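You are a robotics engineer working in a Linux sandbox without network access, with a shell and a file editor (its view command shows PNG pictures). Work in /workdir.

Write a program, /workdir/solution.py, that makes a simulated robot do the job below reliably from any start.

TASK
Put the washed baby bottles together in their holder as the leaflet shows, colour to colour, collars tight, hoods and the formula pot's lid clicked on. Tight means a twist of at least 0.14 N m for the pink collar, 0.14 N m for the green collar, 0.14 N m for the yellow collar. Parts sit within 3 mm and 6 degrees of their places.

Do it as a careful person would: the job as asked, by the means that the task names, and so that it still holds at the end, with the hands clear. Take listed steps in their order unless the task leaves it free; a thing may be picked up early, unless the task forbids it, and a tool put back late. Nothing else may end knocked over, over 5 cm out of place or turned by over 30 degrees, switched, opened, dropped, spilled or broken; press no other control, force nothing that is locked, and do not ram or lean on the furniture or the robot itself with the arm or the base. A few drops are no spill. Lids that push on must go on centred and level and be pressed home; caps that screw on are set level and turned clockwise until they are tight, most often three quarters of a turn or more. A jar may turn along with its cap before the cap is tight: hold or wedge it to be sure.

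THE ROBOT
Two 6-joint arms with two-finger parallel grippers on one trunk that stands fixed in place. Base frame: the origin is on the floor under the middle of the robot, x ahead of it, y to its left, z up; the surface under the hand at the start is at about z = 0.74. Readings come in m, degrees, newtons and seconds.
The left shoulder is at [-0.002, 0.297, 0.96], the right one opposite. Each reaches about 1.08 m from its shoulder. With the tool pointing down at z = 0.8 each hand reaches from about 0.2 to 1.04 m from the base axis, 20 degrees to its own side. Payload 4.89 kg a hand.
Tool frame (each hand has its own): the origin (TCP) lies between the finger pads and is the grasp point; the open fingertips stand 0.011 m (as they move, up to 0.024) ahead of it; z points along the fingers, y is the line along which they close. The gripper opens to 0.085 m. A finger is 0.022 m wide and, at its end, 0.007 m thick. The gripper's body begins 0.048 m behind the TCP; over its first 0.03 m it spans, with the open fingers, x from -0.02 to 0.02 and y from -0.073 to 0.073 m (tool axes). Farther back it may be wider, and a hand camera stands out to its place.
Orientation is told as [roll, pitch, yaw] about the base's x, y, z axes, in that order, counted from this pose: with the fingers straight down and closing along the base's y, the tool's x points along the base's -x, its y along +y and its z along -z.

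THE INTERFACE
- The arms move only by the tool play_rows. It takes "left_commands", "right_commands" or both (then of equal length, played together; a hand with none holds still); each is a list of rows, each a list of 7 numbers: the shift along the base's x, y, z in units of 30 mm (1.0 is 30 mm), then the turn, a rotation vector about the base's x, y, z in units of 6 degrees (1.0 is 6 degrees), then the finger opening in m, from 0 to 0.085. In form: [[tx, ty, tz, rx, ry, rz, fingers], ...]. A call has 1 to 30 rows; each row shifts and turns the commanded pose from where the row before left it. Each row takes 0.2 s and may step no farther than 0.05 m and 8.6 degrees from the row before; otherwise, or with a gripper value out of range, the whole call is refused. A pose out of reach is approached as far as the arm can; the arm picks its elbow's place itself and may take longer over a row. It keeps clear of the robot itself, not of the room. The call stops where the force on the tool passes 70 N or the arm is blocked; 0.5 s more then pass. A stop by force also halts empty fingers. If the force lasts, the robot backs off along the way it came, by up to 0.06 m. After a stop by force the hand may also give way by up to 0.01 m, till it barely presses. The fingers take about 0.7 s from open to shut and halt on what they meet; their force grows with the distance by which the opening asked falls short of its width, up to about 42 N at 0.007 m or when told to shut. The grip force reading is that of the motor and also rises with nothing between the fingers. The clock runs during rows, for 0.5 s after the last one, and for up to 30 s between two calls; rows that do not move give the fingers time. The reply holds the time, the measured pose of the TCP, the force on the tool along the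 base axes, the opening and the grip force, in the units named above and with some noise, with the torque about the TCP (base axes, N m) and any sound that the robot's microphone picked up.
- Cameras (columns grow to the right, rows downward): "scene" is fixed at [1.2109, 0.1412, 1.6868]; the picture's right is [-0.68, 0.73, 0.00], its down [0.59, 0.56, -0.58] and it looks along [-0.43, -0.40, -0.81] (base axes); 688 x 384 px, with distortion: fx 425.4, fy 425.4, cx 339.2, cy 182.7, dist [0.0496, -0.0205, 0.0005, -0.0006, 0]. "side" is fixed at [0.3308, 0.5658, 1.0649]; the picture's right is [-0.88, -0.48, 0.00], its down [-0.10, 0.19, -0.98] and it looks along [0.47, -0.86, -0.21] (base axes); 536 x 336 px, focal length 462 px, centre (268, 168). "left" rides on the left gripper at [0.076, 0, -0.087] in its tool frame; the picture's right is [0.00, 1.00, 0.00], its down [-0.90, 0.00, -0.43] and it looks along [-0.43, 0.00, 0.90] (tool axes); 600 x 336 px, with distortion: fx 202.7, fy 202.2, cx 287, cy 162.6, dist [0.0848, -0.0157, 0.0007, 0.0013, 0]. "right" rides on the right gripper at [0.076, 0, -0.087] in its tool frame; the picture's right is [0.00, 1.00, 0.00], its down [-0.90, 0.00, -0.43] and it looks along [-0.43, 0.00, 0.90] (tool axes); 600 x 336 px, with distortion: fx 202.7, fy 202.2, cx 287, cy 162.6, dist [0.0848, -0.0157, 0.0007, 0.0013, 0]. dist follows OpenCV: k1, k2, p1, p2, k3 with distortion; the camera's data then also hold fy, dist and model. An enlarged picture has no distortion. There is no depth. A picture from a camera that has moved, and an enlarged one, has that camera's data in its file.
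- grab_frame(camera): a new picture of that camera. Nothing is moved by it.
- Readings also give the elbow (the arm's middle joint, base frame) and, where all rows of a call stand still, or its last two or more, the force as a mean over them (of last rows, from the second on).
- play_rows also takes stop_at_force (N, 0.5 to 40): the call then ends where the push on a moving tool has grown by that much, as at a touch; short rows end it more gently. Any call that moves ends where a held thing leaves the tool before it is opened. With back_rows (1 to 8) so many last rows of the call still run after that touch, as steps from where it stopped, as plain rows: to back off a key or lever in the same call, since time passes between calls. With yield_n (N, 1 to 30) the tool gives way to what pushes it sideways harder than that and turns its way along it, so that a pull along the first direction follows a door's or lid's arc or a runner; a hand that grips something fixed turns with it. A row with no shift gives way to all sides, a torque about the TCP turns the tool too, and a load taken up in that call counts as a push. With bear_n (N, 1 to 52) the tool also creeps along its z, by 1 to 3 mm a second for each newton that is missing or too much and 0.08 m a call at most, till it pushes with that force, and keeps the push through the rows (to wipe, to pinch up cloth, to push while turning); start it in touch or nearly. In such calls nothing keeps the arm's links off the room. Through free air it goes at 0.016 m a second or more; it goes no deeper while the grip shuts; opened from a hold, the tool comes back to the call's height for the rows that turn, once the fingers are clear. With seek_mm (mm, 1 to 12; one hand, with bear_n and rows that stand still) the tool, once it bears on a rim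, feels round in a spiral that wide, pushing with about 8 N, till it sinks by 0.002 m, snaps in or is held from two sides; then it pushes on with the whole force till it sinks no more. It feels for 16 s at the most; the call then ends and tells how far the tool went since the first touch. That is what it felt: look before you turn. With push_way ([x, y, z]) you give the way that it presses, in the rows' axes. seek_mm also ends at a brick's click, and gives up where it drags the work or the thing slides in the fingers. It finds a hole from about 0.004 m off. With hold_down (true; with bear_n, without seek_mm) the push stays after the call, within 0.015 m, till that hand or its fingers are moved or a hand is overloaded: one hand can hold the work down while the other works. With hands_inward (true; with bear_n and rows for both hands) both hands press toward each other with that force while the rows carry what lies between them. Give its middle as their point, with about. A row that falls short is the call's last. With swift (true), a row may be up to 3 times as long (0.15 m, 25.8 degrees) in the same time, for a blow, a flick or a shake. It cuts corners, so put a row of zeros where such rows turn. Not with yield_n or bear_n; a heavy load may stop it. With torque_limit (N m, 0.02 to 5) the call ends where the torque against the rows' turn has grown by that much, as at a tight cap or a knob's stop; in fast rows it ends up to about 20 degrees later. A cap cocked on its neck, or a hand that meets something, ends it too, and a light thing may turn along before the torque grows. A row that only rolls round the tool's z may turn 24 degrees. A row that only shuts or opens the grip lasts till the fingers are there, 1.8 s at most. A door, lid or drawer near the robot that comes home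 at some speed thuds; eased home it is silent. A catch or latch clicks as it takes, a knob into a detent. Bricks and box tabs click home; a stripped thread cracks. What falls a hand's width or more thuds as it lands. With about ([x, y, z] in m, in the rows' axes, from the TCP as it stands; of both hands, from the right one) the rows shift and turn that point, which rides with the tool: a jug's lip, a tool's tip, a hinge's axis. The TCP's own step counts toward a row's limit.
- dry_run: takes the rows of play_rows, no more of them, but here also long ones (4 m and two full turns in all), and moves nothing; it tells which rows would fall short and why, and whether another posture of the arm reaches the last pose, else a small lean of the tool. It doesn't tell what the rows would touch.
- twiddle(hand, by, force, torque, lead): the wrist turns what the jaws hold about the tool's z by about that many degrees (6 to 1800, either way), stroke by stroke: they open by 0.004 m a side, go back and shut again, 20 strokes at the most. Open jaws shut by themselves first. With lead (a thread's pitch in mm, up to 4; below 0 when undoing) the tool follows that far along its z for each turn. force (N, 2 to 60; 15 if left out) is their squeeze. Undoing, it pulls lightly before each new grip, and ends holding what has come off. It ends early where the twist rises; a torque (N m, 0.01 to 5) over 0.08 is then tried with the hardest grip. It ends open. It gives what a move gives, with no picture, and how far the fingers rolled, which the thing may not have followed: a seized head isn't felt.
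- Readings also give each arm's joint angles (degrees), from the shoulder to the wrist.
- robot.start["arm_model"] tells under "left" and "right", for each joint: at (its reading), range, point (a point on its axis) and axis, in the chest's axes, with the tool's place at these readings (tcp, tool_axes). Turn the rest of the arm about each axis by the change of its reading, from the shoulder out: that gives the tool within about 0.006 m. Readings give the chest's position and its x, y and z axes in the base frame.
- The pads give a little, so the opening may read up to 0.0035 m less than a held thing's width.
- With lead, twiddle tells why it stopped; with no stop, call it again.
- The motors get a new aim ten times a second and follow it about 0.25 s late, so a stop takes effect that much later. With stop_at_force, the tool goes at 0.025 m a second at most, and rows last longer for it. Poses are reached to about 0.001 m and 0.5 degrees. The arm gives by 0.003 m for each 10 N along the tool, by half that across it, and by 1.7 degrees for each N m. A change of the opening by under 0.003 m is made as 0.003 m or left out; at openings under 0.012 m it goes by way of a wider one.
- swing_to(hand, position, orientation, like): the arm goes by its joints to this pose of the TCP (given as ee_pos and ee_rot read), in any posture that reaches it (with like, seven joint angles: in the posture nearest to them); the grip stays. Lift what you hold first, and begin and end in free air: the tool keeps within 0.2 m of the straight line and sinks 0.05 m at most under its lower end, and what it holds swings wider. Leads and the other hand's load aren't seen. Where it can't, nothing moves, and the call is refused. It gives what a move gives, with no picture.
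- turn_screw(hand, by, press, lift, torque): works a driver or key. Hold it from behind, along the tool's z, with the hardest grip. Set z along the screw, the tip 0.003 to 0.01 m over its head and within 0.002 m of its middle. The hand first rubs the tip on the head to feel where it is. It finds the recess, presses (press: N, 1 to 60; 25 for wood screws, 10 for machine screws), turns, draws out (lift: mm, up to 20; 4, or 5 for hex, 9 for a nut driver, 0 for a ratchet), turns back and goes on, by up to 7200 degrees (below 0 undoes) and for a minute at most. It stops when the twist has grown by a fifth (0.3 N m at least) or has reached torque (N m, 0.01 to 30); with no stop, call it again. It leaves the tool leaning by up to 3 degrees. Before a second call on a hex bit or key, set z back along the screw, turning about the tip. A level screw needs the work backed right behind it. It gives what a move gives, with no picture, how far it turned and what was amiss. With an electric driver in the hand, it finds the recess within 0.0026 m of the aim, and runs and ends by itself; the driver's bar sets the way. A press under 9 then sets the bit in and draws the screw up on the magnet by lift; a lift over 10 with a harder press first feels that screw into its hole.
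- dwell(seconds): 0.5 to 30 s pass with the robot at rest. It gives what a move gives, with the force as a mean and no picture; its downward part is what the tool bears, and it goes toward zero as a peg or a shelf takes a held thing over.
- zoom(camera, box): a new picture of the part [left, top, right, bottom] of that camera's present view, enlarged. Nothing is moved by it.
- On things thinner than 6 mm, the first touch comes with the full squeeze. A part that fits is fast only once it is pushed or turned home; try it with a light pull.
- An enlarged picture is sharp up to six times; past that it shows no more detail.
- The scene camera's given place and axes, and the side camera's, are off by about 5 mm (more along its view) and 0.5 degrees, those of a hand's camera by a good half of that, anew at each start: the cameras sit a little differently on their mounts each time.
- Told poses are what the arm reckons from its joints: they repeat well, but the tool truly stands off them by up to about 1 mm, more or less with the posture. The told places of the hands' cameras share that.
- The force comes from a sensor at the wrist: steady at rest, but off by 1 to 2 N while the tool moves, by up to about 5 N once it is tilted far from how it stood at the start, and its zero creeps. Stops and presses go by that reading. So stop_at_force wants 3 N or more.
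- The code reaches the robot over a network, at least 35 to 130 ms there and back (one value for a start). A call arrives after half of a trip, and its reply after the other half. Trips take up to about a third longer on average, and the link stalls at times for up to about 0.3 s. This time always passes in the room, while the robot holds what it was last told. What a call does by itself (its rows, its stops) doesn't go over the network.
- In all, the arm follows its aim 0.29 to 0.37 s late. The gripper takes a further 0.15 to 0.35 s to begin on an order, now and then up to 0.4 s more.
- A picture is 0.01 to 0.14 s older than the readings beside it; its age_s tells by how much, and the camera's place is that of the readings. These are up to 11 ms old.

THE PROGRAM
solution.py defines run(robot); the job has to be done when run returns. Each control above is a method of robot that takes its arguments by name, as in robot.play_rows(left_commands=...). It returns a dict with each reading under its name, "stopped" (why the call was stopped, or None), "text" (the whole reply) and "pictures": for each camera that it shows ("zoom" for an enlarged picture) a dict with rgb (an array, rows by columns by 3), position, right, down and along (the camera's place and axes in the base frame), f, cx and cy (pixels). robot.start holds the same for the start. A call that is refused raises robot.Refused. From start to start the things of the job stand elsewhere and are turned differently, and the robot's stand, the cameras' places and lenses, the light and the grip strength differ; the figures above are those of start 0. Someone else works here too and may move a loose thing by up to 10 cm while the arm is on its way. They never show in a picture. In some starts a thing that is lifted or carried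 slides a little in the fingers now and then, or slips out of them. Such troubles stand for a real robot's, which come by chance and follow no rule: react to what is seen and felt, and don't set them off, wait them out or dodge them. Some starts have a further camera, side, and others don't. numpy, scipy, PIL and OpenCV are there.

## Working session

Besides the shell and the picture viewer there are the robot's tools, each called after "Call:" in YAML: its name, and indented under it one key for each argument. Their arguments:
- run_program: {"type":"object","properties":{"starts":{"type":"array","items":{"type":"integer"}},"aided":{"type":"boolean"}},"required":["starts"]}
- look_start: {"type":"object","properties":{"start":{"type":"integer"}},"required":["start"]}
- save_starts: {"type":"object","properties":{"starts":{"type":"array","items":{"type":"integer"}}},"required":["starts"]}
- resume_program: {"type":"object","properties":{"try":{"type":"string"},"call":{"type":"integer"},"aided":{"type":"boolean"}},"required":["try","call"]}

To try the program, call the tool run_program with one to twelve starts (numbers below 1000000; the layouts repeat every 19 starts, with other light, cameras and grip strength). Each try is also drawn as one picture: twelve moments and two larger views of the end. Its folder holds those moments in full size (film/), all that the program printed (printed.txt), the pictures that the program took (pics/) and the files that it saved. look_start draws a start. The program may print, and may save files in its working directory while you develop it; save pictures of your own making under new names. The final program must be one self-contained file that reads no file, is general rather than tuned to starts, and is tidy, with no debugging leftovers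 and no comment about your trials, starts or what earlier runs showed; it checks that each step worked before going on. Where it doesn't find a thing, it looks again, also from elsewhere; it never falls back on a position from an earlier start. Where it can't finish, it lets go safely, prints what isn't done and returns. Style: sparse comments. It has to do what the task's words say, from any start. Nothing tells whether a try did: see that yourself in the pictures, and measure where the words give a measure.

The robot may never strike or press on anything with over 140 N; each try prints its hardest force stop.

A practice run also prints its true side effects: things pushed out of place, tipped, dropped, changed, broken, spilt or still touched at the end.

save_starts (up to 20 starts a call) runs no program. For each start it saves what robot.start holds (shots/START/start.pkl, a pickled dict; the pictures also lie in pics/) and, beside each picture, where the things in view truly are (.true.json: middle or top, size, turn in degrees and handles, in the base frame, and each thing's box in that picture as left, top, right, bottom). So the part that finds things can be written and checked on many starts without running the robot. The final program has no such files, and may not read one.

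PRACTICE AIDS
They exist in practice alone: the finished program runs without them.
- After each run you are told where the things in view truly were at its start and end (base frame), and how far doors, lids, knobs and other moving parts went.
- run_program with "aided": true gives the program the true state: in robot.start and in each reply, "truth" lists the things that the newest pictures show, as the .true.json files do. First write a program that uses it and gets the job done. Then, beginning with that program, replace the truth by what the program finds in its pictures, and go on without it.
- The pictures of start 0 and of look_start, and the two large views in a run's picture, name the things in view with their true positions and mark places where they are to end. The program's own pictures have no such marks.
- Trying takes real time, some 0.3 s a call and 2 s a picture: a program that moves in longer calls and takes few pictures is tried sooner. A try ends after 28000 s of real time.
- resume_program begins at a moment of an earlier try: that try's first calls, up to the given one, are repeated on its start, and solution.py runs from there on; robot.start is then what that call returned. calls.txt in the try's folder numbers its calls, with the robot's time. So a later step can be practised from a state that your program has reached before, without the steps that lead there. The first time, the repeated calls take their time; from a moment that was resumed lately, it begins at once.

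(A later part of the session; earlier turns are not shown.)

```bash
cd /workdir && cat src/c.py
```

```text
# ---------------------------------------------------------------- what is where

def sort_of(kind, well):
    return kind, OWN_COLOURS.get(kind, well)


def resting_tilts(kind, fallen):
    if kind == 'tube':
        return [LYING[kind], 95, 0] + [180] * fallen
    return [0] + [LYING.get(kind, 90)] * fallen


class World:
    def __init__(self, holder):
        self.holder = self.room = holder
        self.rack = None
        self.loose, self.fitted, self.disproved = [], {}, []
        self.furnish([LEAFLET_FEET[0]] * len(LEAFLETS))

    def furnish(self, leaflet_feet):
        self.furniture = [box(self.room, *sizes) for sizes in WALLS + CLUTTER] + [
            box(self.room @ pose([x, 0, 0], rot(1, LEAFLET_LEAN)), 0, 0.14, y0, y1, LEAFLET_LENGTH)
            for x, (y0, y1) in zip(leaflet_feet, LEAFLETS)]

    def seat(self, kind, well):
        foot = apply(self.holder, np.array([[0, WELLS[well], SEATS[kind]]]))[0]
        under = self.fitted.get((CARRIERS.get(kind), well))
        if under:
            foot[:2] = under.foot[:2]
        return Part(*sort_of(kind, well), foot)

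    def move_holder(self, holder):
        move = holder @ np.linalg.inv(self.holder)
        self.holder, self.fitted = holder, {step: part.carried(move) for step, part in self.fitted.items()}

    def stack(self, well):
        return [part for (_, where), part in self.fitted.items() if where == well]

    def fixtures(self):
        return self.furniture + self.blocks()

    def blocks(self):
        return [(T, size * [0.5, 0.5, 1]) for T, size in ((self.rack, RACK), (self.holder, HOLDER)) if T is not None]

    def solids(self, but=()):
        parts = [part for part in self.loose + list(self.fitted.values()) if part not in but]
        return self.fixtures() + [solid for part in parts for solid in part.solids()]

    def on_table(self, points, margin=0.0):
        local = ((points - self.room[:3, 3]) @ self.room[:3, :3])[..., :2]
        return ((local > TABLE_EDGES[0] + margin) & (local < TABLE_EDGES[1] - margin)).all(-1)

    def possible(self, part):
        if sum(other.kind == part.kind and norm(other.middle - part.middle) < 0.03 for other in self.disproved) > 1:
            return False
        if part.kind == 'tube':
            propped = gap(part.at(np.linspace(0, 0.06, 7)[:, None]), self.solids()).min() < 0.015
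            return self.on_table(part.middle) and gap(part.at(0.08), self.fixtures()) > 0 and (propped or part.tilt < 1.5)
        return self.on_table(part.middle) and gap(np.append(part.middle[:2], TABLE + 0.01), self.fixtures()) > 0.005

    def in_sight(self, eye, point, parts=()):
        line = point + np.linspace(0.03, 0.7, 40)[:, None] * (eye[..., None, :] - point)
        return gap(line, self.fixtures() + [solid for part in parts for solid in part.solids()]).min(-1) > 0

    def alike(self, sort):
        return [part for part in self.loose if part.sort == sort]

    def needed(self):
        return Counter(sort_of(*step) for step in STEPS if step not in self.fitted)

    def support(self, views, part, least_share=0.55):
        """How well the part shows in the views that can see its place (None if none can), and those views."""
        scores, weights, seeing = [], [], []
        for view in views:
            score, share = max(match(view, way)[:2] for way in stances(part))
            if share > least_share and self.in_sight(view.eye, part.at(0.8 * part.length)):
                scores.append(score)
                weights.append(share ** 3 / view.pixel(part.middle))
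                seeing.append(view)
        return np.average(scores, weights=weights) if scores else None, seeing

    def guesses(self, view, wanted, fallen):
        for kind, colour in wanted:
            _, _, stats, centres = cv2.connectedComponentsWithStats(view.masks[colour] * view.unexplained)
            for (_, _, width, height, area), centre in zip(stats[1:], centres[1:]):
                if area < 30 or area * view.pixel(view.onto(centre, TABLE)) ** 2 < 0.0003:
                    continue
                tried = []
                for tilt in resting_tilts(kind, fallen):
                    spot = view.onto(centre, resting(kind, colour, np.zeros(3), tilt).middle[2])
                    if not self.on_table(spot, -0.03) or gap(spot, self.fixtures()) < -0.025:
                        continue
                    for heading in np.radians(np.arange(0, 360, 15) if tilt % 180 else [0]):
                        part = resting(kind, colour, spot, tilt, heading)
                        if kind == 'tube':
                            part = part.copy(view.onto(centre, part.at(0.068)[2]) - part.at(0.068))
                        score, share, part = match(view, part, int(max(width, height, 0.05 / view.pixel(spot)) / 3))
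                        tried.append((score * share ** 0.5, part))
                tried.sort(key=lambda t: -t[0])
                for score, part in tried[:3]:
                    if score > max(0.3, tried[0][0] - 0.08):
                        part = match(view, part, 5)[2]
                        if self.possible(part) and self.in_sight(view.eye, part.at(0.8 * part.length)):
                            yield fit_resting([view], part)[0] if abs(part.axis[2]) < 0.9 else part

    def observe(self, views):
        """Brings the list of loose parts up to date with these views, and returns the parts that they show."""
        for view in views:
            view.segment()
            for block in self.blocks():
                view.hide(*block)
            view.hide(*box(self.room, *TAP_BOARD), set(COLOURS) - {'amber'})
            view.explain([*self.fitted.values(), *rings(self.holder)])
        needed, found = self.needed(), []

        def missing(others=()):
            return sorted(needed - Counter(part.sort for part in found + list(others)))

        def unseen(least=0.35):
            left = [(part, self.support(views, part)[0]) for part in self.loose if not touching(part, found)]
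            return [part for part, score in left if part.sort in missing() and (score is None or score > least)]

        def keep(part):
            found.append(part)
            for view in views:
                view.explain([part])

        def accept(guesses, enough, least_fit):
            rated = []
            for guess in guesses:
                score, seeing = self.support(views, guess)
                if seeing and score > enough:
                    part, share = fit_resting(seeing, guess)
                    part.certainty = score
                    if share >= least_fit:
                        rated.append((score + share - 0.3 * (part.kind != 'tube' and abs(part.axis[2]) < 0.9), guess, part))
            for _, guess, part in sorted(rated, key=lambda r: -r[0]):
                if touching(guess, found) or (self.support(views, guess)[0] or 0) < enough:
                    continue
                if part.sort in missing(p for p in unseen() if norm(p.middle - part.middle) > 0.13):
                    keep(part)

        def accept_glimpsed(parts):
            for part in parts:
                seeing = self.support(views, part, 0.2)[1]
                part, share = fit_resting(seeing, part) if seeing else (part, 0)
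                score = self.support(seeing, part, 0.2)[0] or 0
                if score + 2 * share > 1.7 and part.sort in missing():
                    part.certainty = score
                    keep(part)

        accept(self.loose, 0.75, 0.6)
        accept_glimpsed(unseen(1))
        for view in views:
            accept(list(self.guesses(view, missing(), False)), 0.75, 0.6)
        wanted = missing(unseen(1))
        guesses = [guess for view, fallen in product(views, (False, True)) for guess in self.guesses(view, wanted, fallen)]
        accept(self.loose + guesses, 0.5, 0.1)
        accept_glimpsed(unseen())
        self.loose = found + unseen()
        return found

    def bare(self, views, known):
        """The views, blind where the fitted and these loose parts are."""
        views = [view.without([*self.fitted.values(), *known]) for view in views]
        for view in views:
            view.segment()
        return views

    def patches(self, views, colour, near):
        """Places over the table where the views agree on something of this colour, the likeliest first."""
        points = (GRID[::4, ::4, None] + np.arange(0.015, 0.1, 0.01)[:, None] * UP).reshape(-1, 3)
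        points = points[self.on_table(points) & (gap(points, self.furniture) > 0.012)]
        votes = sum(view.sample(cv2.GaussianBlur(view.masks[colour] - np.float32(0.35) * view.open, (0, 0),
                                                 0.008 / view.pixel(view.eye * [1, 1, 0] + TABLE * UP)), points) for view in views)
        merit = np.where(votes > 0.15, votes, 0) / (0.15 + norm(points - near))
        while merit.max() > 0:
            spot = points[np.argmax(merit)]
            merit[norm((points - spot)[:, :2]) < 0.08] = 0
            yield spot

    def pin_down(self, views, sort, spot):
        """Notes the part near the spot, which may rest on or against something, and tells whether there is one."""
        flat = min((part for part in self.observe(views) if part.sort == sort and norm(part.middle - spot) < 0.08),
                   key=lambda part: norm(part.middle - spot), default=None)
        others = [part for part in self.loose if part is not flat]
        views, solids = self.bare(views, others), self.solids([flat])
        best, best_share = flat, max(0.35, 0.1 + (fit_resting(views, flat)[1] if flat else 0))
        note('  flat', flat and versus(None, flat), best_share)
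        for middle in islice(self.patches(views, sort[1], spot), 1):
            for part, share in fit_freely(views, *sort, middle):
                spheres = part.spheres()
                room = (gap(apply(part.frame, spheres[:, :3]), solids) - spheres[:, 3]).min()
                note('    free', share, room, perched(part), part.middle, np.degrees(part.heading), versus(None, part))
                if perched(part) and room < 0.01 and share + 0.03 * part.axis[2] > best_share:
                    best, best_share = part, share + 0.03 * part.axis[2]
        self.loose = others + ([best] if best else [])
        note('  pinned', best and (perched(best), best.middle, versus(None, best)))
        return best is not None


def touching(part, others):
    points = part.at(np.linspace(0.2, 0.8, 4)[:, None] * part.length)
    return gap(points, [solid for other in others for solid in other.solids()]).min() < 0.006


# ---------------------------------------------------------------- planning

SPINS = np.radians(np.arange(0, 360, 10))
SLANTS = np.radians(np.r_[np.arange(-180, 180, 5), -7.5, -2.5, 2.5, 7.5])
PAD_SPHERES, FINGER_SPHERES = 8, 16
# How far over its seat a part meets the work on its way down.
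ENTRIES = {'bottle': 0.027, 'tube': 0.08, 'teat': 0.038, 'collar': 0.052, 'hood': 0.041, 'pot': 0.027, 'lid': 0.038}
LEAN = np.radians(10)
# The clearance wanted round the hand's somewhat roomy model, and what will do where there is no other way.
MARGINS = (0.003, -0.002, -0.005)
PARKED = {'right': pose([0.38, -0.34, 1.13], tool_axes(0)), 'left': pose([0.36, 0.64, 1.13], tool_axes(0.5))}

# A way to hold a part, with the slants that it allows; side is -1 where the part's foot points up, and skew is
# the angle by which the closing fingers have to swing the part round.
Bite = namedtuple('Bite', 'reach width opening slants side skew', defaults=(SLANTS, 1, 0.0))
Plan = namedtuple('Plan', 'hand part bite slant grasp goal place fits cost')
# Two more ways to get a vent tube out of a tight spot: by its stem, or by the faces of its flange.
STEM_BITES = [Bite(reach, 0.008, 0.021, SLANTS[np.abs(SLANTS) > 1.2]) for reach in (0.042, 0.028)]
PINCH = Bite(0.0815, 0.003, 0.018, np.array([0, np.pi]))
PINCHES = [PINCH._replace(skew=skew) for skew in np.radians([0, 10, -10, 20, -20])]


def bites(part, any_way=False):
    reach, width = BITES[part.kind]
    ways = [Bite(reach, width, max(width, 2 * part.radius) + slack) for slack in (0.02, 0.009)]
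    if part.axis[2] < -0.7 and part.kind == 'tube':
        return STEM_BITES[::-1] if any_way else []
    if part.axis[2] < -0.7:
        return [bite._replace(reach=part.length - reach, side=-1) for bite in ways]
    return [ways[0], *STEM_BITES, ways[1], *PINCHES] if any_way and part.kind == 'tube' else ways


def hold(bite, spin, slant):
    """The tool's pose in the frame of a part that it holds, slanted against the part's axis."""
    slant = np.asarray(slant, float)
    if bite.width == PINCH.width:
        R = rot(2, spin) @ rot(0, np.pi / 2 + bite.skew) @ rot(2, slant)
        return pose(bite.reach * UP - (0.0138 + fingertip(bite.width)) * R[..., 2], R)
    sin, cos = np.sin(slant), np.cos(slant)
    contact = np.stack([0.006 * bite.side * sin, 0 * sin, fingertip(bite.width) - 0.007 + 0 * sin], -1)
    lead = 0.007 * np.abs(cos) + (0.011 - 0.006 * np.abs(sin)) * np.abs(sin)
    R = tool_axes(spin, slant)
    return pose((bite.reach + bite.side * lead)[..., None] * UP - np.einsum('...ij,...j->...i', R, contact), R)


def end_on(part, slant):
    """Whether the camera would have a vent tube's flange in front of its stem."""
    return (part.kind == 'tube') & (slant < -0.2) & (slant > -1.2)


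def standoff(part):
    """How far to draw the open hand back until it is clear of the part."""
    return max(0.03, part.length - BITES[part.kind][0]) + 0.03


def lift(part):
    return 0.08 if part.kind == 'tube' and abs(part.axis[2]) > 0.9 else 0.04 if perched(part) else 0.03


def letting_go(bite):
    return bite._replace(opening=max(bite.opening - 0.008, bite.width + 0.009), skew=0.0)


def settled(part):
    """The part as it will rest once it is let go."""
    return resting(part.kind, part.colour, part.middle) if part.tilt < 1 else part


class Planner:
    def __init__(self, world, joints):
        self.world, self.joints = world, joints
        self.least, self.random, self.failed = MARGINS[0], np.random.default_rng(0), []

    def setbacks(self, T):
        """How often something has gone wrong at about these poses."""
        return sum((norm(T[..., :3, 3] - P[:3, 3]) < 0.13) & ((T[..., :3, :3] * P[:3, :3]).sum((-1, -2)) > 2.85)
                   for P in self.failed)

    def obstacles(self, hand, but=(), parked=True):
        other = 'left' if hand == 'right' else 'right'
        T, centres, _ = forward(other, inverse(other, PARKED[other]) if parked else self.joints(other))
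        centres = [centres[k] for k in (1, 2, 4, 5, 9)] + [backed(T, d)[:3, 3] for d in (0.04, 0.12)]
        shoulder = pose(SHOULDER * MIRROR[other]), np.array([0.22, 0.4])
        return self.world.solids(but) + [(pose(c), np.array([0.14, 0.13])) for c in centres] + [shoulder, *TRUNK]

    def spheres(self, hand, q, opening, load=None):
        T, centres, radii = forward(hand, q)
        spheres = gripper_spheres(opening) if load is None else np.r_[gripper_spheres(opening), load]
        return np.concatenate([apply(T, spheres[:, :3]), centres], -2), np.r_[spheres[:, 3], radii]

    def room_for(self, hand, poses, opening, work=()):
        """The least clearance over the first axis of poses. Only the fingers may come close to the work."""
        q = inverse(hand, poses)
        room = np.full(poses.shape[1:-2], -1.0)
        reached = np.isfinite(q).all((0, -1))
        if reached.any():
            centres, radii = self.spheres(hand, q[:, reached], opening)
            free = gap(centres, self.obstacles(hand, work)) - radii
            free[..., PAD_SPHERES:] = np.minimum(free, centres[..., 2] - radii - TABLE)[..., PAD_SPHERES:]
            close = gap(centres, [solid for part in work for solid in part.solids()]) - radii
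            free[..., FINGER_SPHERES:] = np.minimum(free, 2 * close + 0.006)[..., FINGER_SPHERES:]
            room[reached] = free.min((0, -1))
        return room, q[0]

    def ways(self, hand, part, bite, slants, rise, work):
        """The cost, the wrist's roll and the pose for each slant and spin of the hand round a part."""
        T = part.frame @ hold(bite, SPINS, slants[:, None])
        tips = np.array([(x, y * (bite.opening / 2 + 0.007), fingertip(bite.width)) for x in (-0.011, 0.011) for y in (-1, 1)])
        sunk = np.maximum(TABLE + 0.0015 - apply(T, tips)[..., 2].min(-1), 0)
        T, steep = shifted(T, sunk[..., None] * UP), np.arccos(-T[..., 2, 2].clip(-1, 1))
        fair = (np.abs(T[..., 2, 1]) < 0.51) & (steep < np.radians(63)) & (sunk < 0.0025)
        room, q = np.full(fair.shape, -1.0), np.zeros(fair.shape + (6,))
        if fair.any():
            P = T[fair]
            path = [P, backed(P, standoff(part) / 2), backed(P, standoff(part)), shifted(P, UP * rise)]
            room[fair], q[fair] = self.room_for(hand, np.stack(path), bite.opening, work)
        crowding = np.where(room > self.least, 1.5 * np.maximum(0, 1 - room / 0.02) ** 2, np.inf)
        cost = crowding + 4 * steep ** 2 + 2 * steep + 6 * T[..., 2, 1] ** 2 + self.setbacks(T)
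        return cost, np.nan_to_num(q[..., 5]), T

    def plan(self, hand, part, bite, goals, steepest=np.pi, stack=None):
        """The best way to take the part and put it at the first goal that allows one."""
        slants = bite.slants[np.abs(bite.slants) <= steepest + 1e-6]
        before, roll, T = self.ways(hand, part, bite, slants, lift(part), [part])
        usable = np.isfinite(before).any(1)
        before, roll, T, slants = before[usable], roll[usable], T[usable], slants[usable]
        before += 0.03 * np.abs(roll - self.joints(hand)[5])
        before[end_on(part, slants)] += 3
        rise, work = 0.03 + (0 if stack is None else ENTRIES[part.kind]), [part] + (stack or [])
        for goal in goals if usable.any() else ():
            after, roll_after, P = self.ways(hand, goal, letting_go(bite), slants, rise, work)
            total = before[:, :, None] + after[:, None, :] + 0.03 * np.abs(roll[:, :, None] - roll_after[:, None, :])
            if stack and part.kind == 'collar':
                total = before[:, :, None] + after[:, None, :] + 0.06 * (roll_after[:, None, :] + np.pi)
            k, i, j = np.unravel_index(np.argmin(total), total.shape)
            if np.isfinite(total[k, i, j]):
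                return Plan(hand, part, bite, slants[k], T[k, i], goal, P[k, j], stack is not None, total[k, i, j])
        return None

    def putting_down(self, plan, well):
        """The plan changed so that the part, which is in the hand, goes onto the table."""
        for goal in chain(self.free_places(plan.part, well), [plan.part]):
            cost, roll, T = (a[0] for a in self.ways(plan.hand, goal, letting_go(plan.bite), np.array([plan.slant]), 0.03, []))
            cost += 0.03 * np.abs(roll - self.joints(plan.hand)[5])
            if np.isfinite(cost.min()):
                return plan._replace(goal=goal, place=T[np.argmin(cost)], fits=False)
        raise Trouble('there is no place to put the part down')

    def fitting(self, part, well):
        """How the right hand can bring the part straight to its seat."""
        steepest = np.radians(55 if part.kind == 'tube' else 15)
        goals, stack = [self.world.seat(part.kind, well)], self.world.stack(well)
        return first(self.plan('right', part, bite, goals, steepest, stack) for bite in bites(part))

    def open_spots(self, part):
        """Places on the table with room round them, handiest first."""
        x, y = np.meshgrid(np.arange(0.36, 0.92, 0.02), np.arange(-0.5, 0.2, 0.02))
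        spots = np.c_[x.ravel(), y.ravel(), np.full(x.size, TABLE + 0.01)]
        spots = spots[self.world.on_table(spots, 0.07)]
        room = gap(spots, self.world.solids([part]))
        merit = np.where(room > 0.045, np.minimum(room, 0.09) - 0.08 * norm(spots[:, :2] - [0.58, -0.15]), -np.inf)
        while np.isfinite(merit.max()):
            spot = spots[np.argmax(merit)]
            merit[norm(spots - spot) < 0.05] = -np.inf
            yield spot

    def handy(self, part, well):
        """Whether the right hand could fit the part from where it rests, or else set it upright."""
        if part.kind != 'tube' and part.tilt > 1:
            goals = [resting(part.kind, part.colour, part.middle, tilt, part.heading) for tilt in (0, RIGHTING[part.kind])]
            return self.plan('right', part, bites(part)[0], goals) is not None
        plan = self.fitting(part, well)
        return plan is not None and not end_on(part, plan.slant)

    def free_places(self, part, well):
        """Ways to set the part down that bring it a step nearer to being fitted."""
        kind, lying = part.kind, LYING.get(part.kind, 90)
        tilts = [lying] if kind == 'tube' or part.axis[2] < -0.7 else [0, RIGHTING[kind], lying] if part.tilt > 1 else [0]
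        spots, solids = list(islice(self.open_spots(part), 10)), self.world.solids([part])
        for tilt, spot in product(tilts, spots):
            if tilt == lying or self.handy(resting(kind, part.colour, spot), well):
                for heading in np.radians((180, 135, 225, 90, 270, 45, 315, 0) if tilt else [0]):
                    goal = resting(kind, part.colour, spot, tilt, heading)
                    clear = gap(apply(goal.frame, goal.spheres()[:, :3]), solids).min() > 0.025
                    if clear and (tilt != lying or self.handy(goal, well)):
                        yield goal

    def staging(self, part, well):
        """How either hand can set the part down where it is easier to take."""
        return first(self.plan(hand, part, bite, self.free_places(part, well)) for bite in bites(part, True) for hand in MIRROR)

    def graspable(self, part, loose, fitted):
        """Whether a hand could get at the part if these others were about."""
        world = copy(self.world)
        world.loose, world.fitted = loose, fitted
        ways = Planner(world, self.joints).ways
        return any(np.isfinite(ways(hand, part, bite, bite.slants, lift(part), [part])[0]).any()
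                   for hand in MIRROR for bite in bites(part, True))

    def clearing(self, part, well):
        """How to move one of the loose parts that hem this one in."""
        near = [other for other in self.world.loose if other is not part and norm(other.middle - part.middle) < 0.16]
        if self.graspable(part, [], self.world.fitted) and not self.graspable(part, near, self.world.fitted):
            return first(self.staging(other, well) for other in sorted(near, key=lambda o: norm(o.middle - part.middle)))
        return None

    def best(self, parts, well):
        """The best way to fit one of the parts, or else to move it or what hems it in to a handier place."""
        for self.least in MARGINS:
            plans = [plan for plan in (self.fitting(part, well) for part in parts if not perched(part)) if plan]
            plan = min(plans, key=lambda p: p.cost) if plans else first(self.staging(part, well) for part in parts)
            if plan is None and self.least < 0:
                plan = first(self.clearing(part, well) for part in parts)
            if plan:
                return plan
        raise Trouble('there is no way to take the part')

    def leaned(self, T, collar, angle):
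        """The pose T after its bottle has been leaned in the well, towards the shoulder."""
        axis = np.cross(UP, SHOULDER - collar.foot)
        return turned(T, turn(angle * axis / norm(axis)), np.append(collar.foot[:2], TABLE + 0.019))

    def stroke(self, collar, work):
        """A long clockwise stroke round a collar, at a small slant: its first pose and its length."""
        bite, angles, options = bites(collar)[1], np.radians(np.arange(0, 360, 5)), []
        for slant in np.radians([0, 5, -5, 10, -10, 15, -15]):
            upright = pose(collar.foot) @ hold(bite, -angles, slant + 0 * angles)
            path = [shifted(upright, UP * 0.012), upright, backed(upright, 0.055), [self.leaned(T, collar, LEAN) for T in upright]]
            free = self.room_for('right', np.array(path), bite.opening + 0.002, work)[0] > 0.003
            runs = [np.argmin(np.r_[np.roll(free, -k), False]) - 1 for k in range(len(free))]
            if max(runs) * angles[1] > np.radians(35):
                options.append((min(max(runs) * angles[1], 1.8) - 3 * abs(slant), upright[np.argmax(runs)], max(runs) * angles[1]))
        if not options:
            raise Trouble('there is no room to turn the collar')
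        return max(options, key=lambda option: option[0])[1:]

    def pressing(self, hand, point, opening, work):
        """A pose in which the fingertips rest round the point."""
        slants, spins = (a.ravel() for a in np.meshgrid(np.radians(np.arange(-20, 21, 4)), SPINS))
        R = tool_axes(spins, slants)
        tips = np.c_[0.011 * np.sign(slants.round(3)), 0 * slants, 0 * slants + fingertip(opening)]
        T = pose(point - np.einsum('nij,nj->ni', R, tips), R)
        room, q = self.room_for(hand, np.stack([T, shifted(T, UP * 0.05)]), opening, work)
        cost = np.where(room > 0.003, 20 * np.abs(slants) + np.abs(q[:, 5] - self.joints(hand)[5]) / 6, np.inf)
        if np.isinf(cost.min()):
            raise Trouble('there is no room to press the part')
        return T[np.argmin(cost + self.setbacks(T))]

    def viewpoint(self, hand, point, distance, yaw, earlier=()):
        """A pose from which the hand's camera shows the point freely, and from another side than earlier views."""
        turns, slants = np.meshgrid(np.radians(np.arange(-90, 91, 15)), np.radians(np.arange(-30, 51, 5)))
        R = tool_axes(yaw + turns.ravel(), slants.ravel())
        eyes = point - distance * R @ [-0.19, 0, 0.98]
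        T = pose(eyes - R @ CAMERA, R)
        cost = np.where(self.room_for(hand, T[None], 0.085)[0] > 0.03, (np.abs(turns) + 2 * np.abs(slants + 0.04)).ravel(), np.inf)
        cost += 3 * ~self.world.in_sight(eyes, point + 0.005 * UP) + self.setbacks(T)
        if earlier:
            apart = np.min([norm(eyes - view.eye) for view in earlier], 0) / distance
            cost += 3 * ~self.world.in_sight(eyes, point, self.world.fitted.values()) - 6 * np.minimum(apart, 0.8)
        return T[np.argmin(cost)] if np.isfinite(cost.min()) else None

    def route(self, hand, goal, opening, load=None):
        """Joint angles along a free way to the goal pose, high over the table between its ends."""
        start, end = self.joints(hand), inverse(hand, goal)
        if np.isnan(end).any():
            raise Trouble('a pose is out of reach')
        solids, widening = self.obstacles(hand, parked=False), 0.2

        def measure(q):
            centres, radii = self.spheres(hand, q, opening, load)
            return (gap(centres, solids) - radii).min(-1), (centres[..., 2] - radii).min(-1) - TABLE, centres[:, 0]

        end_room, end_height, end_tips = measure(np.array([start, end]))

        def free(a, b):
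            room, height, tips = measure(np.linspace(a, b, int(np.abs(b - a).max() / 0.03) + 2))
            away = tips[:, None] - end_tips
            wanted = np.minimum(0.025, (np.minimum(end_room, 0.7 * end_room) - 0.001 + widening * norm(away)).min(1))
            high = np.minimum(0.125, (end_height - 0.012 + norm(away[..., :2])).min(1))
            return (room > wanted).all() and (height > high).all()

        def stations(q, scatter):
            T = forward(hand, q)[0]
            inward = (SHOULDER * MIRROR[hand] + 0.15 * MIRROR[hand] * [0, 1, 0] - T[:3, 3]) * [1, 1, 0]
            poses = [shifted(T, UP * up + inward / norm(inward) * back)
                     for up in (0.05, 0.11, 0.18) for back in (0, 0.06, 0.16)] + [backed(T, 0.07), backed(T, 0.15)]
            options = [*inverse(hand, np.array(poses)), *np.clip(q + self.random.normal(0, 0.25, (scatter, 6)), *JOINT_RANGE)]
            return [q, *islice((p for p in options if np.isfinite(p).all() and free(q, p)), 14)]

        if free(start, end):
            return [start, end]
        homes = [np.append(inverse(hand, pose([x, y * MIRROR[hand][1], 1.08], tool_axes(0)))[:5], roll)
                 for x, y in ((0.5, -0.25), (0.65, -0.2)) for roll in (start[5], end[5])]
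        for scatter, widening in ((0, 0.2), (300, 0.08), (600, 0.0)):
            early, late, known = stations(start, scatter), stations(end, scatter), {}
            for middles in ([[]], [[h] for h in homes] + [homes[:2], homes[2:]]):
                paths = [[start, a, *m, b, end] for a in early for b in late for m in middles]
                paths.sort(key=lambda p: np.abs(np.diff(p, axis=0) * [1, 1, 0.7, 0.3, 0.3, 0.1]).sum())
                for path in paths[:400]:
                    legs = [(a, b, a.tobytes() + b.tobytes()) for a, b in zip(path[1:-2], path[2:-1])]
                    if all(known[key] if key in known else known.setdefault(key, free(a, b)) for a, b, key in legs):
                        return path
        raise Trouble('there is no free way for the arm')


def first(options):
    return next((option for option in options if option is not None), None)
```

```bash
cd /workdir && sed -n 1,345p src/d.py
```

```text
# ---------------------------------------------------------------- moving

class Arm:
    def __init__(self, robot, readings, hand):
        self.robot, self.readings, self.hand = robot, readings, hand
        self.opening, self.mount, self.calibrated, self.white = 0.085, np.eye(4), False, None
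        self.held, self.heard, self.idle_force = None, '', np.zeros(3)

    def read(self, name):
        return np.array(self.readings[f'{self.hand}_{name}'], float)

    @property
    def pose(self):
        R = Rotation.from_euler('xyz', self.read('ee_rot'), degrees=True).as_matrix()
        return pose(self.read('ee_pos'), R @ tool_axes(0))

    @property
    def joints(self):
        return np.radians(np.delete(self.read('joint angles'), 2))

    def load(self):
        """Spheres round the held part, in the tool frame."""
        if self.held is None:
            return None
        spheres = self.held.spheres()
        return np.c_[apply(self.held.frame, spheres[:, :3]), spheres[:, 3]]

    def play(self, poses=(), opening=None, rest=1, step=0.045, **options):
        """Goes through the poses and rests for some rows. Returns why it stopped early, or None."""
        self.opening = self.opening if opening is None else float(opening)
        rows, last = [], self.pose
        for T in poses:
            shift, spin = between(last, T)
            n = int(max(norm(shift) / step, np.degrees(norm(spin)) / 8.3)) + 1
            rows += [np.r_[shift / n / 0.03, np.degrees(spin) / n / 6, self.opening].tolist()] * n
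            last = T
        rows += [[0.0] * 6 + [self.opening]] * rest
        for first in range(0, len(rows), 30):
            try:
                reply = self.robot.play_rows(**{self.hand + '_commands': rows[first:first + 30]}, **options)
            except self.robot.Refused as refusal:
                raise Trouble(f'a move was refused: {refusal}')
            self.readings.update(reply)
            self.heard += ' '.join(line for line in reply['text'].splitlines() if line.startswith('heard'))
            if reply['stopped']:
                if self.held and 'left the tool' in reply['stopped']:
                    self.held = None
                    raise Trouble('the part slipped out of the fingers')
                return reply['stopped']
        return None

    def off(self, T):
        shift, spin = between(self.pose, T)
        return max(norm(shift), 0.08 * norm(spin))

    def go(self, poses, opening=None, **options):
        """Like play, but the hand has to get there."""
        stopped = self.play(poses, opening, **options)
        if not stopped and 0.006 < self.off(poses[-1]) < 0.04:
            note('  short of aim', 1000 * (self.pose - poses[-1])[:3, 3])
            stopped = self.play(poses[-1:], step=0.01)
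        if stopped or self.off(poses[-1]) > 0.012:
            raise Trouble(f'the {self.hand} arm did not get there: {stopped}')

    def follow(self, path, opening=None):
        poses = []
        for a, b in zip(path[:-1], path[1:]):
            if np.abs(b - a).max() > 1e-4:
                fine = forward(self.hand, np.linspace(a, b, 200))[0]
                shifts = norm(np.diff(fine[:, :3, 3], axis=0))
                spins = norm(rotvec(fine[1:, :3, :3] @ fine[:-1, :3, :3].transpose(0, 2, 1)))
                rows = np.cumsum(np.maximum(shifts / 0.04, np.degrees(spins) / 7.8))
                marks = np.linspace(0, rows[-1], int(rows[-1]) + 2)[1:]
                poses += list(fine[np.minimum(np.searchsorted(rows, marks) + 1, 199)]) + [fine[-1]]
        if poses:
            self.go(poses, opening)

    def settle(self, T):
        for _ in range(3):
            if self.off(T) < 0.0004:
                break
            self.go([T])

    def grip(self, opening=0.0):
        if self.play(opening=opening):
            self.play()

    def holding(self):
        return self.read('grasp_force') > 2 and self.read('gripper_width') > 0.001

    def lower(self, T, past=0.002):
        """Goes straight down to the pose T, or till it touches. Returns how far above T it stays."""
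        self.idle_force = self.read('force')
        self.play([shifted(T, -UP * past)], step=0.003, stop_at_force=4)
        return self.above(T)

    def press(self, force, poses=(), rest=4, way=-UP, **options):
        self.play(poses, rest=rest, bear_n=force, push_way=way.tolist(), **options)

    def clicked(self):
        return 'snap' in self.heard or 'click' in self.heard

    def above(self, T):
        return self.pose[2, 3] - T[2, 3]

    def ease(self):
        """Takes the push off what is under the hand."""
        push = self.read('force')[2] - self.idle_force[2]
        if push > 3:
            self.play([shifted(self.pose, UP * 0.0003 * (push - 1))], rest=0)

    def look(self):
        reply = self.robot.grab_frame(camera=self.hand)
        view = View(reply['pictures'][self.hand], self.mount, self.white)
        self.white = view.white
        spheres = gripper_spheres(float(np.clip(self.read('gripper_width'), 0, 0.085)))[:-6]
        view.cover(apply(self.pose, spheres[:, :3]), spheres[:, 3] + 0.001)
        return view


# ---------------------------------------------------------------- the job

# Places to look at for loose parts, counted from the holder's middle, each with the camera's heading.
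SURVEY = [(-0.2, -0.15, 0), (-0.03, -0.27, -90), (0.12, -0.22, -15), (0.12, 0.22, 15), (-0.03, 0.28, 75), (-0.2, 0.17, 15)]
LOOKOUTS = [('left', PARKED['left']), ('right', PARKED['right']), ('right', pose([0.6, -0.15, 1.13], tool_axes(0)))]
# The thread's pitch, the turn that runs a collar down it, the small turns after that, and the twist sought.
PITCH, FREE_RUN, NUDGE, TIGHT = 0.003, np.radians(600), np.radians(6), 0.21
# The length at the foot of a fitted part that does not show.
SUNK = {'bottle': 0.035, 'pot': 0.03, 'tube': 0.08}
# How far over its seat a part may come to rest: when it has gone in, and when it is only caught on an edge.
LANDINGS = {'bottle': (0.012, 0.035), 'tube': (0.025, 0.025), 'collar': (0.0085, 0.023), 'hood': (0.0045, 0.014),
            'pot': (0.012, 0.035), 'lid': (0.0035, 0.012)}
# Finger openings for a teat: to carry it, to leave it round enough to centre itself, and to let it drop.
TEAT_FIRM, TEAT_LIGHT, TEAT_FREE = 0.0195, 0.0228, 0.029
TEAT_SEARCH = 0.0022 * np.array([(0, 0, 0), (1, 0, 0), (-1, 0, 0), (0, 1, 0), (0, -1, 0), (1, 1, 0), (-1, -1, 0),
                                 (1, -1, 0), (-1, 1, 0)])
# Finger openings asked on the parts that must not get the full squeeze, by their widths.
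SPARING = {BITES['teat'][1]: TEAT_FIRM, BITES['tube'][1]: 0.026}
# How far, along and about the tool's axes, the parts that are not held rigidly may sit off in the fingers.
PLAY_IN_FINGERS = {'tube': [0.001, 0.0001, 0.001, 0.03, 0.03, 0.03], 'teat': [0.0002, 0.0012, 0.0006, 0.03, 0.002, 0.001]}
HOPS = (0.0015, 0.0015, 0.0013, 0.0011, 0.001, 0.0008, 0.0008, 0.0012)
SNAPPING = ('hood', 'lid')
ATTEMPTS = 12


class Job:
    def __init__(self, robot):
        self.robot, readings = robot, dict(robot.start)
        self.arms = {hand: Arm(robot, readings, hand) for hand in MIRROR}
        self.right, self.active = self.arms['right'], self.arms['left']
        self.world = self.planner = self.plan = self.lost_at = self.bound_for = self.touched = self.absent = None
        self.done, self.handled = set(), set()

    def travel(self, arm, T, opening=None):
        if self.active is not arm:
            self.travel(self.active, PARKED[self.active.hand])
            self.active = arm
        self.bound_for, widest = T, max(opening or 0, arm.read('gripper_width'))
        arm.follow(self.planner.route(arm.hand, T, min(widest, 0.085), arm.load()), opening)

    def look_at(self, point, distance, yaw, hands=('right',), earlier=()):
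        for farther, hand in product((0, 0.05, 0.11), hands):
            T = self.planner.viewpoint(hand, point, distance + farther, np.radians(yaw), earlier)
            if T is not None:
                self.travel(self.arms[hand], T, 0.085)
                return self.arms[hand].look()
        raise Trouble('a place cannot be looked at')

    def spot(self):
        """Finds the holder roughly, if need be with the arms out of the way."""
        views, lookouts = [View(picture) for picture in self.robot.start['pictures'].values()], list(LOOKOUTS)
        while True:
            holder, score = spot_holder(views)
            note('spot', holder[:2, 3], score)
            if score > 0.55:
                return holder
            if not lookouts:
                raise Trouble('the holder is nowhere to be seen')
            hand, T = lookouts.pop(0)
            self.arms[hand].go([T])
            views += [self.arms[hand].look(), View(self.robot.grab_frame(camera='scene')['pictures']['scene'])]

    def calibrate(self, arm):
        """Learns from the holder's rings how the arm's camera sits on the hand, and returns the views taken."""
        world, leading, arm.calibrated = self.world, arm is self.right, True
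        for _ in range(3):
            views = []
            for y, distance, yaw in ((0, 0.33, 0), (0.03, 0.2, -80), (-0.03, 0.2, 80), (0, 0.22, 0)):
                views.append(self.look_at(apply(world.holder, np.array([[0, y, HOLDER[2]]]))[0], distance, yaw, [arm.hand]))
                if leading and len(views) == 1:
                    world.holder = spot_holder(views)[0]
            bare = [view.without(world.fitted.values()) for view in views]
            holder, mount, share = fit_holder(bare, world.holder, np.eye(4), find_holder=leading, find_mount=True)
            note('holder', arm.hand, holder[:2, 3], share, mount[:3, 3], rotvec(mount[:3, :3]))
            if share > (0.8 if leading else 0.5):
                world.holder, arm.mount = holder, mount
                for view in views:
                    view.remount(mount)
                return views
        raise Trouble('the holder cannot be measured')

    def prepare(self):
        world = self.world = World(self.spot())
        self.planner = Planner(world, lambda hand: self.arms[hand].joints)
        views = self.calibrate(self.right)
        world.room = world.holder
        views += self.survey()
        world.furnish([spot_leaflet(views, world.room, *ends) for ends in LEAFLETS])
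        world.rack = spot_rack(views)[0]
        world.observe(views)

    def survey(self, distance=0.38, turn_by=0):
        points = apply(self.world.room, np.array(SURVEY) * [1, 1, 0])
        return [self.look_at(point, distance, yaw + turn_by, MIRROR) for point, (_, _, yaw) in zip(points, SURVEY)]

    def wider_looks(self):
        if self.lost_at is not None:
            yield [self.look_at(self.lost_at, 0.33, yaw, MIRROR) for yaw in (-40, 40)]
        yield self.survey()
        yield self.survey(0.28, 60)

    def search(self, sort, looks):
        """Goes through the looks till a missing part shows, and looks from all sides at whatever may be it."""
        world = self.world
        known, count = world.loose, len(world.alike(sort))
        near = world.holder[:3, 3] if self.lost_at is None else self.lost_at
        for views in looks:
            world.observe(views)
            for spot in islice(world.patches(world.bare(views, known), sort[1], near), 2):
                note('  patch', sort, spot)
                sides = []
                for yaw in (0, 90, -90, 0):
                    sides.append(self.look_at(spot, 0.24, yaw, MIRROR, sides))
                if world.pin_down(sides, sort, spot) and len(world.alike(sort)) > count:
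                    return
            if len(world.alike(sort)) > count:
                return
        world.disproved.clear()

    def find(self, sort):
        if not self.world.alike(sort):
            self.search(sort, self.wider_looks())
        if not self.world.alike(sort):
            raise Trouble('the part is nowhere to be seen')
        return self.world.alike(sort)

    def approach(self, plan, replan):
        """Looks at the part from close by, and plans anew for where it is, till the hand stands ready over it."""
        for looks in range(4):
            arm, part, near = self.arms[plan.hand], plan.part, backed(plan.grasp, standoff(plan.part))
            eye = apply(near, CAMERA[None])[0]
            hidden = not all(self.world.in_sight(eye, part.at(share * part.length)) for share in (0.5, 0.8))
            hidden |= part.kind != 'tube' and steepness(eye, part) < 0.55
            if looks and arm.off(near) < 0.012:
                arm.go([near], plan.bite.opening)
                break
            if not arm.calibrated:
                self.calibrate(arm)
            if looks or not hidden or perched(part):
                self.travel(arm, near, plan.bite.opening)
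            if looks == 3 or looks and hidden or perched(part):
                break
            self.lost_at = part.middle
            view = self.look_at(part.middle, 0.2, 0, [arm.hand]) if hidden else arm.look()
            seen = self.world.observe([view])
            same = first(p for p in seen if p.sort == part.sort and norm(p.middle - part.middle) < 0.03)
            if not same:
                self.world.loose = [other for other in self.world.loose if other is not part]
                self.world.disproved.append(part)
                raise Trouble('the part is not where it was')
            if looks == 0 and part.sort in self.handled and len(stances(same)) > 1:
                self.tell_way_up(arm, view, same)
            plan = replan(same)
            if plan is None or plan.part is not same:
                raise Trouble('the part is hemmed in')
        return plan

    def tell_way_up(self, arm, view, part):
        """A standing part may have dropped upside down. A hood looks the same both ways, so its top is felt for."""
        upright = max(stances(part), key=lambda way: way.axis[2])
        open_on_top = self.tap(arm, upright, [part], 3) < -0.005 if part.kind == 'hood' else hollow(view, part)
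        way = upright if open_on_top == (part.kind == 'pot') else upright.flipped()
        note('  way up', way.axis[2], versus(arm, way))
        part.move(way.foot, way.axis)

    def take(self, plan):
        arm, part, bite = self.arms[plan.hand], plan.part, plan.bite
        self.handled.add(part.sort)
        self.touched, self.absent = part, None
        note('take', plan.hand, part.kind, part.colour, part.middle, part.certainty, versus(arm, part), 'open', bite.opening, 'slant', np.degrees(plan.slant), plan.fits, bite.skew or '')
        arm.play([plan.grasp], step=0.005, stop_at_force=5)
        if arm.off(plan.grasp) > 0.004:
            raise Trouble('the fingers met something')
        arm.settle(plan.grasp)
        arm.grip(SPARING.get(bite.width, 0.0))
        grasp = self.mend_pinch(arm, plan.grasp) if bite.width == PINCH.width else plan.grasp
        note('  width', arm.read('gripper_width'), arm.read('grasp_force'))
        width = TEAT_FIRM + 0.002 if part.kind == 'teat' else max(bite.width - 0.001, 0.0055)
        if abs(arm.read('gripper_width') - width) > 0.0045 or not arm.holding():
            raise Trouble('the fingers did not close on the part')
        self.world.loose.remove(part)
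        swing = np.linalg.inv(hold(letting_go(bite), 0, plan.slant)) @ hold(bite, 0, plan.slant)
        self.plan, arm.held = plan, part.carried(swing @ np.linalg.inv(grasp))
        arm.go([shifted(grasp, UP * lift(part))], step=0.01, rest=0)

    def mend_pinch(self, arm, T):
        """Too deep, a pinch is on the vent tube's cone; too shallow, it misses the flange. Returns where it holds."""
        for _ in range(3):
            excess = arm.read('gripper_width') - PINCH.width
            if abs(excess) < 0.0018:
                break
            note('  pinch', excess)
            arm.grip(PINCH.opening)
            T = backed(T, 0.0013 * np.sign(excess))
            arm.settle(T)
            arm.grip()
        return T

    def aim(self, arm, view, goal):
        """Sees how the part sits in the fingers, and gives the pose that brings it to the goal; None if it sits askew."""
        T, plan = arm.pose, self.plan
        prior = arm.held.carried(T)
        if not arm.holding():
            arm.held = None
            raise Trouble('the part is not in the fingers')
        sigma = PLAY_IN_FINGERS.get(goal.kind, [0.0002, 0.00005, 0.0006, 0.001, 0.002, 0.001])
        fits = [fit([view], prior.copy(-UP * slide), sigma, T[:3, :3], plan.bite.reach, (0.004, 0.003, 0.002, 0.0012))
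                for slide in (0, 0.003, 0.006, 0.009, 0.013, -0.004, -0.008)]
        part, share = max(fits, key=lambda f: f[1] - 15 * norm(f[0].middle - prior.middle))
        note('  in hand', share, arm.read('gripper_width'), arm.read('grasp_force'), view.filling(prior), 1000 * (part.middle - prior.middle), 'prior', versus(arm, prior), 'fit', versus(arm, part))
        if share < 0.12 or view.filling(part) < 0.25:
            return None
        arm.held = part.carried(np.linalg.inv(T))
        part = arm.held.carried(plan.place)
        return shifted(turned(plan.place, turn(np.cross(part.axis, goal.axis)), part.foot), goal.foot - part.foot)

    def let_go(self, arm):
        arm.ease()
        T, self.lost_at, arm.held = arm.pose, arm.pose[:3, 3], None
        arm.play(opening=letting_go(self.plan.bite).opening)
        arm.go([backed(T, standoff(self.plan.part))], step=0.015)

    def set_down(self):
```

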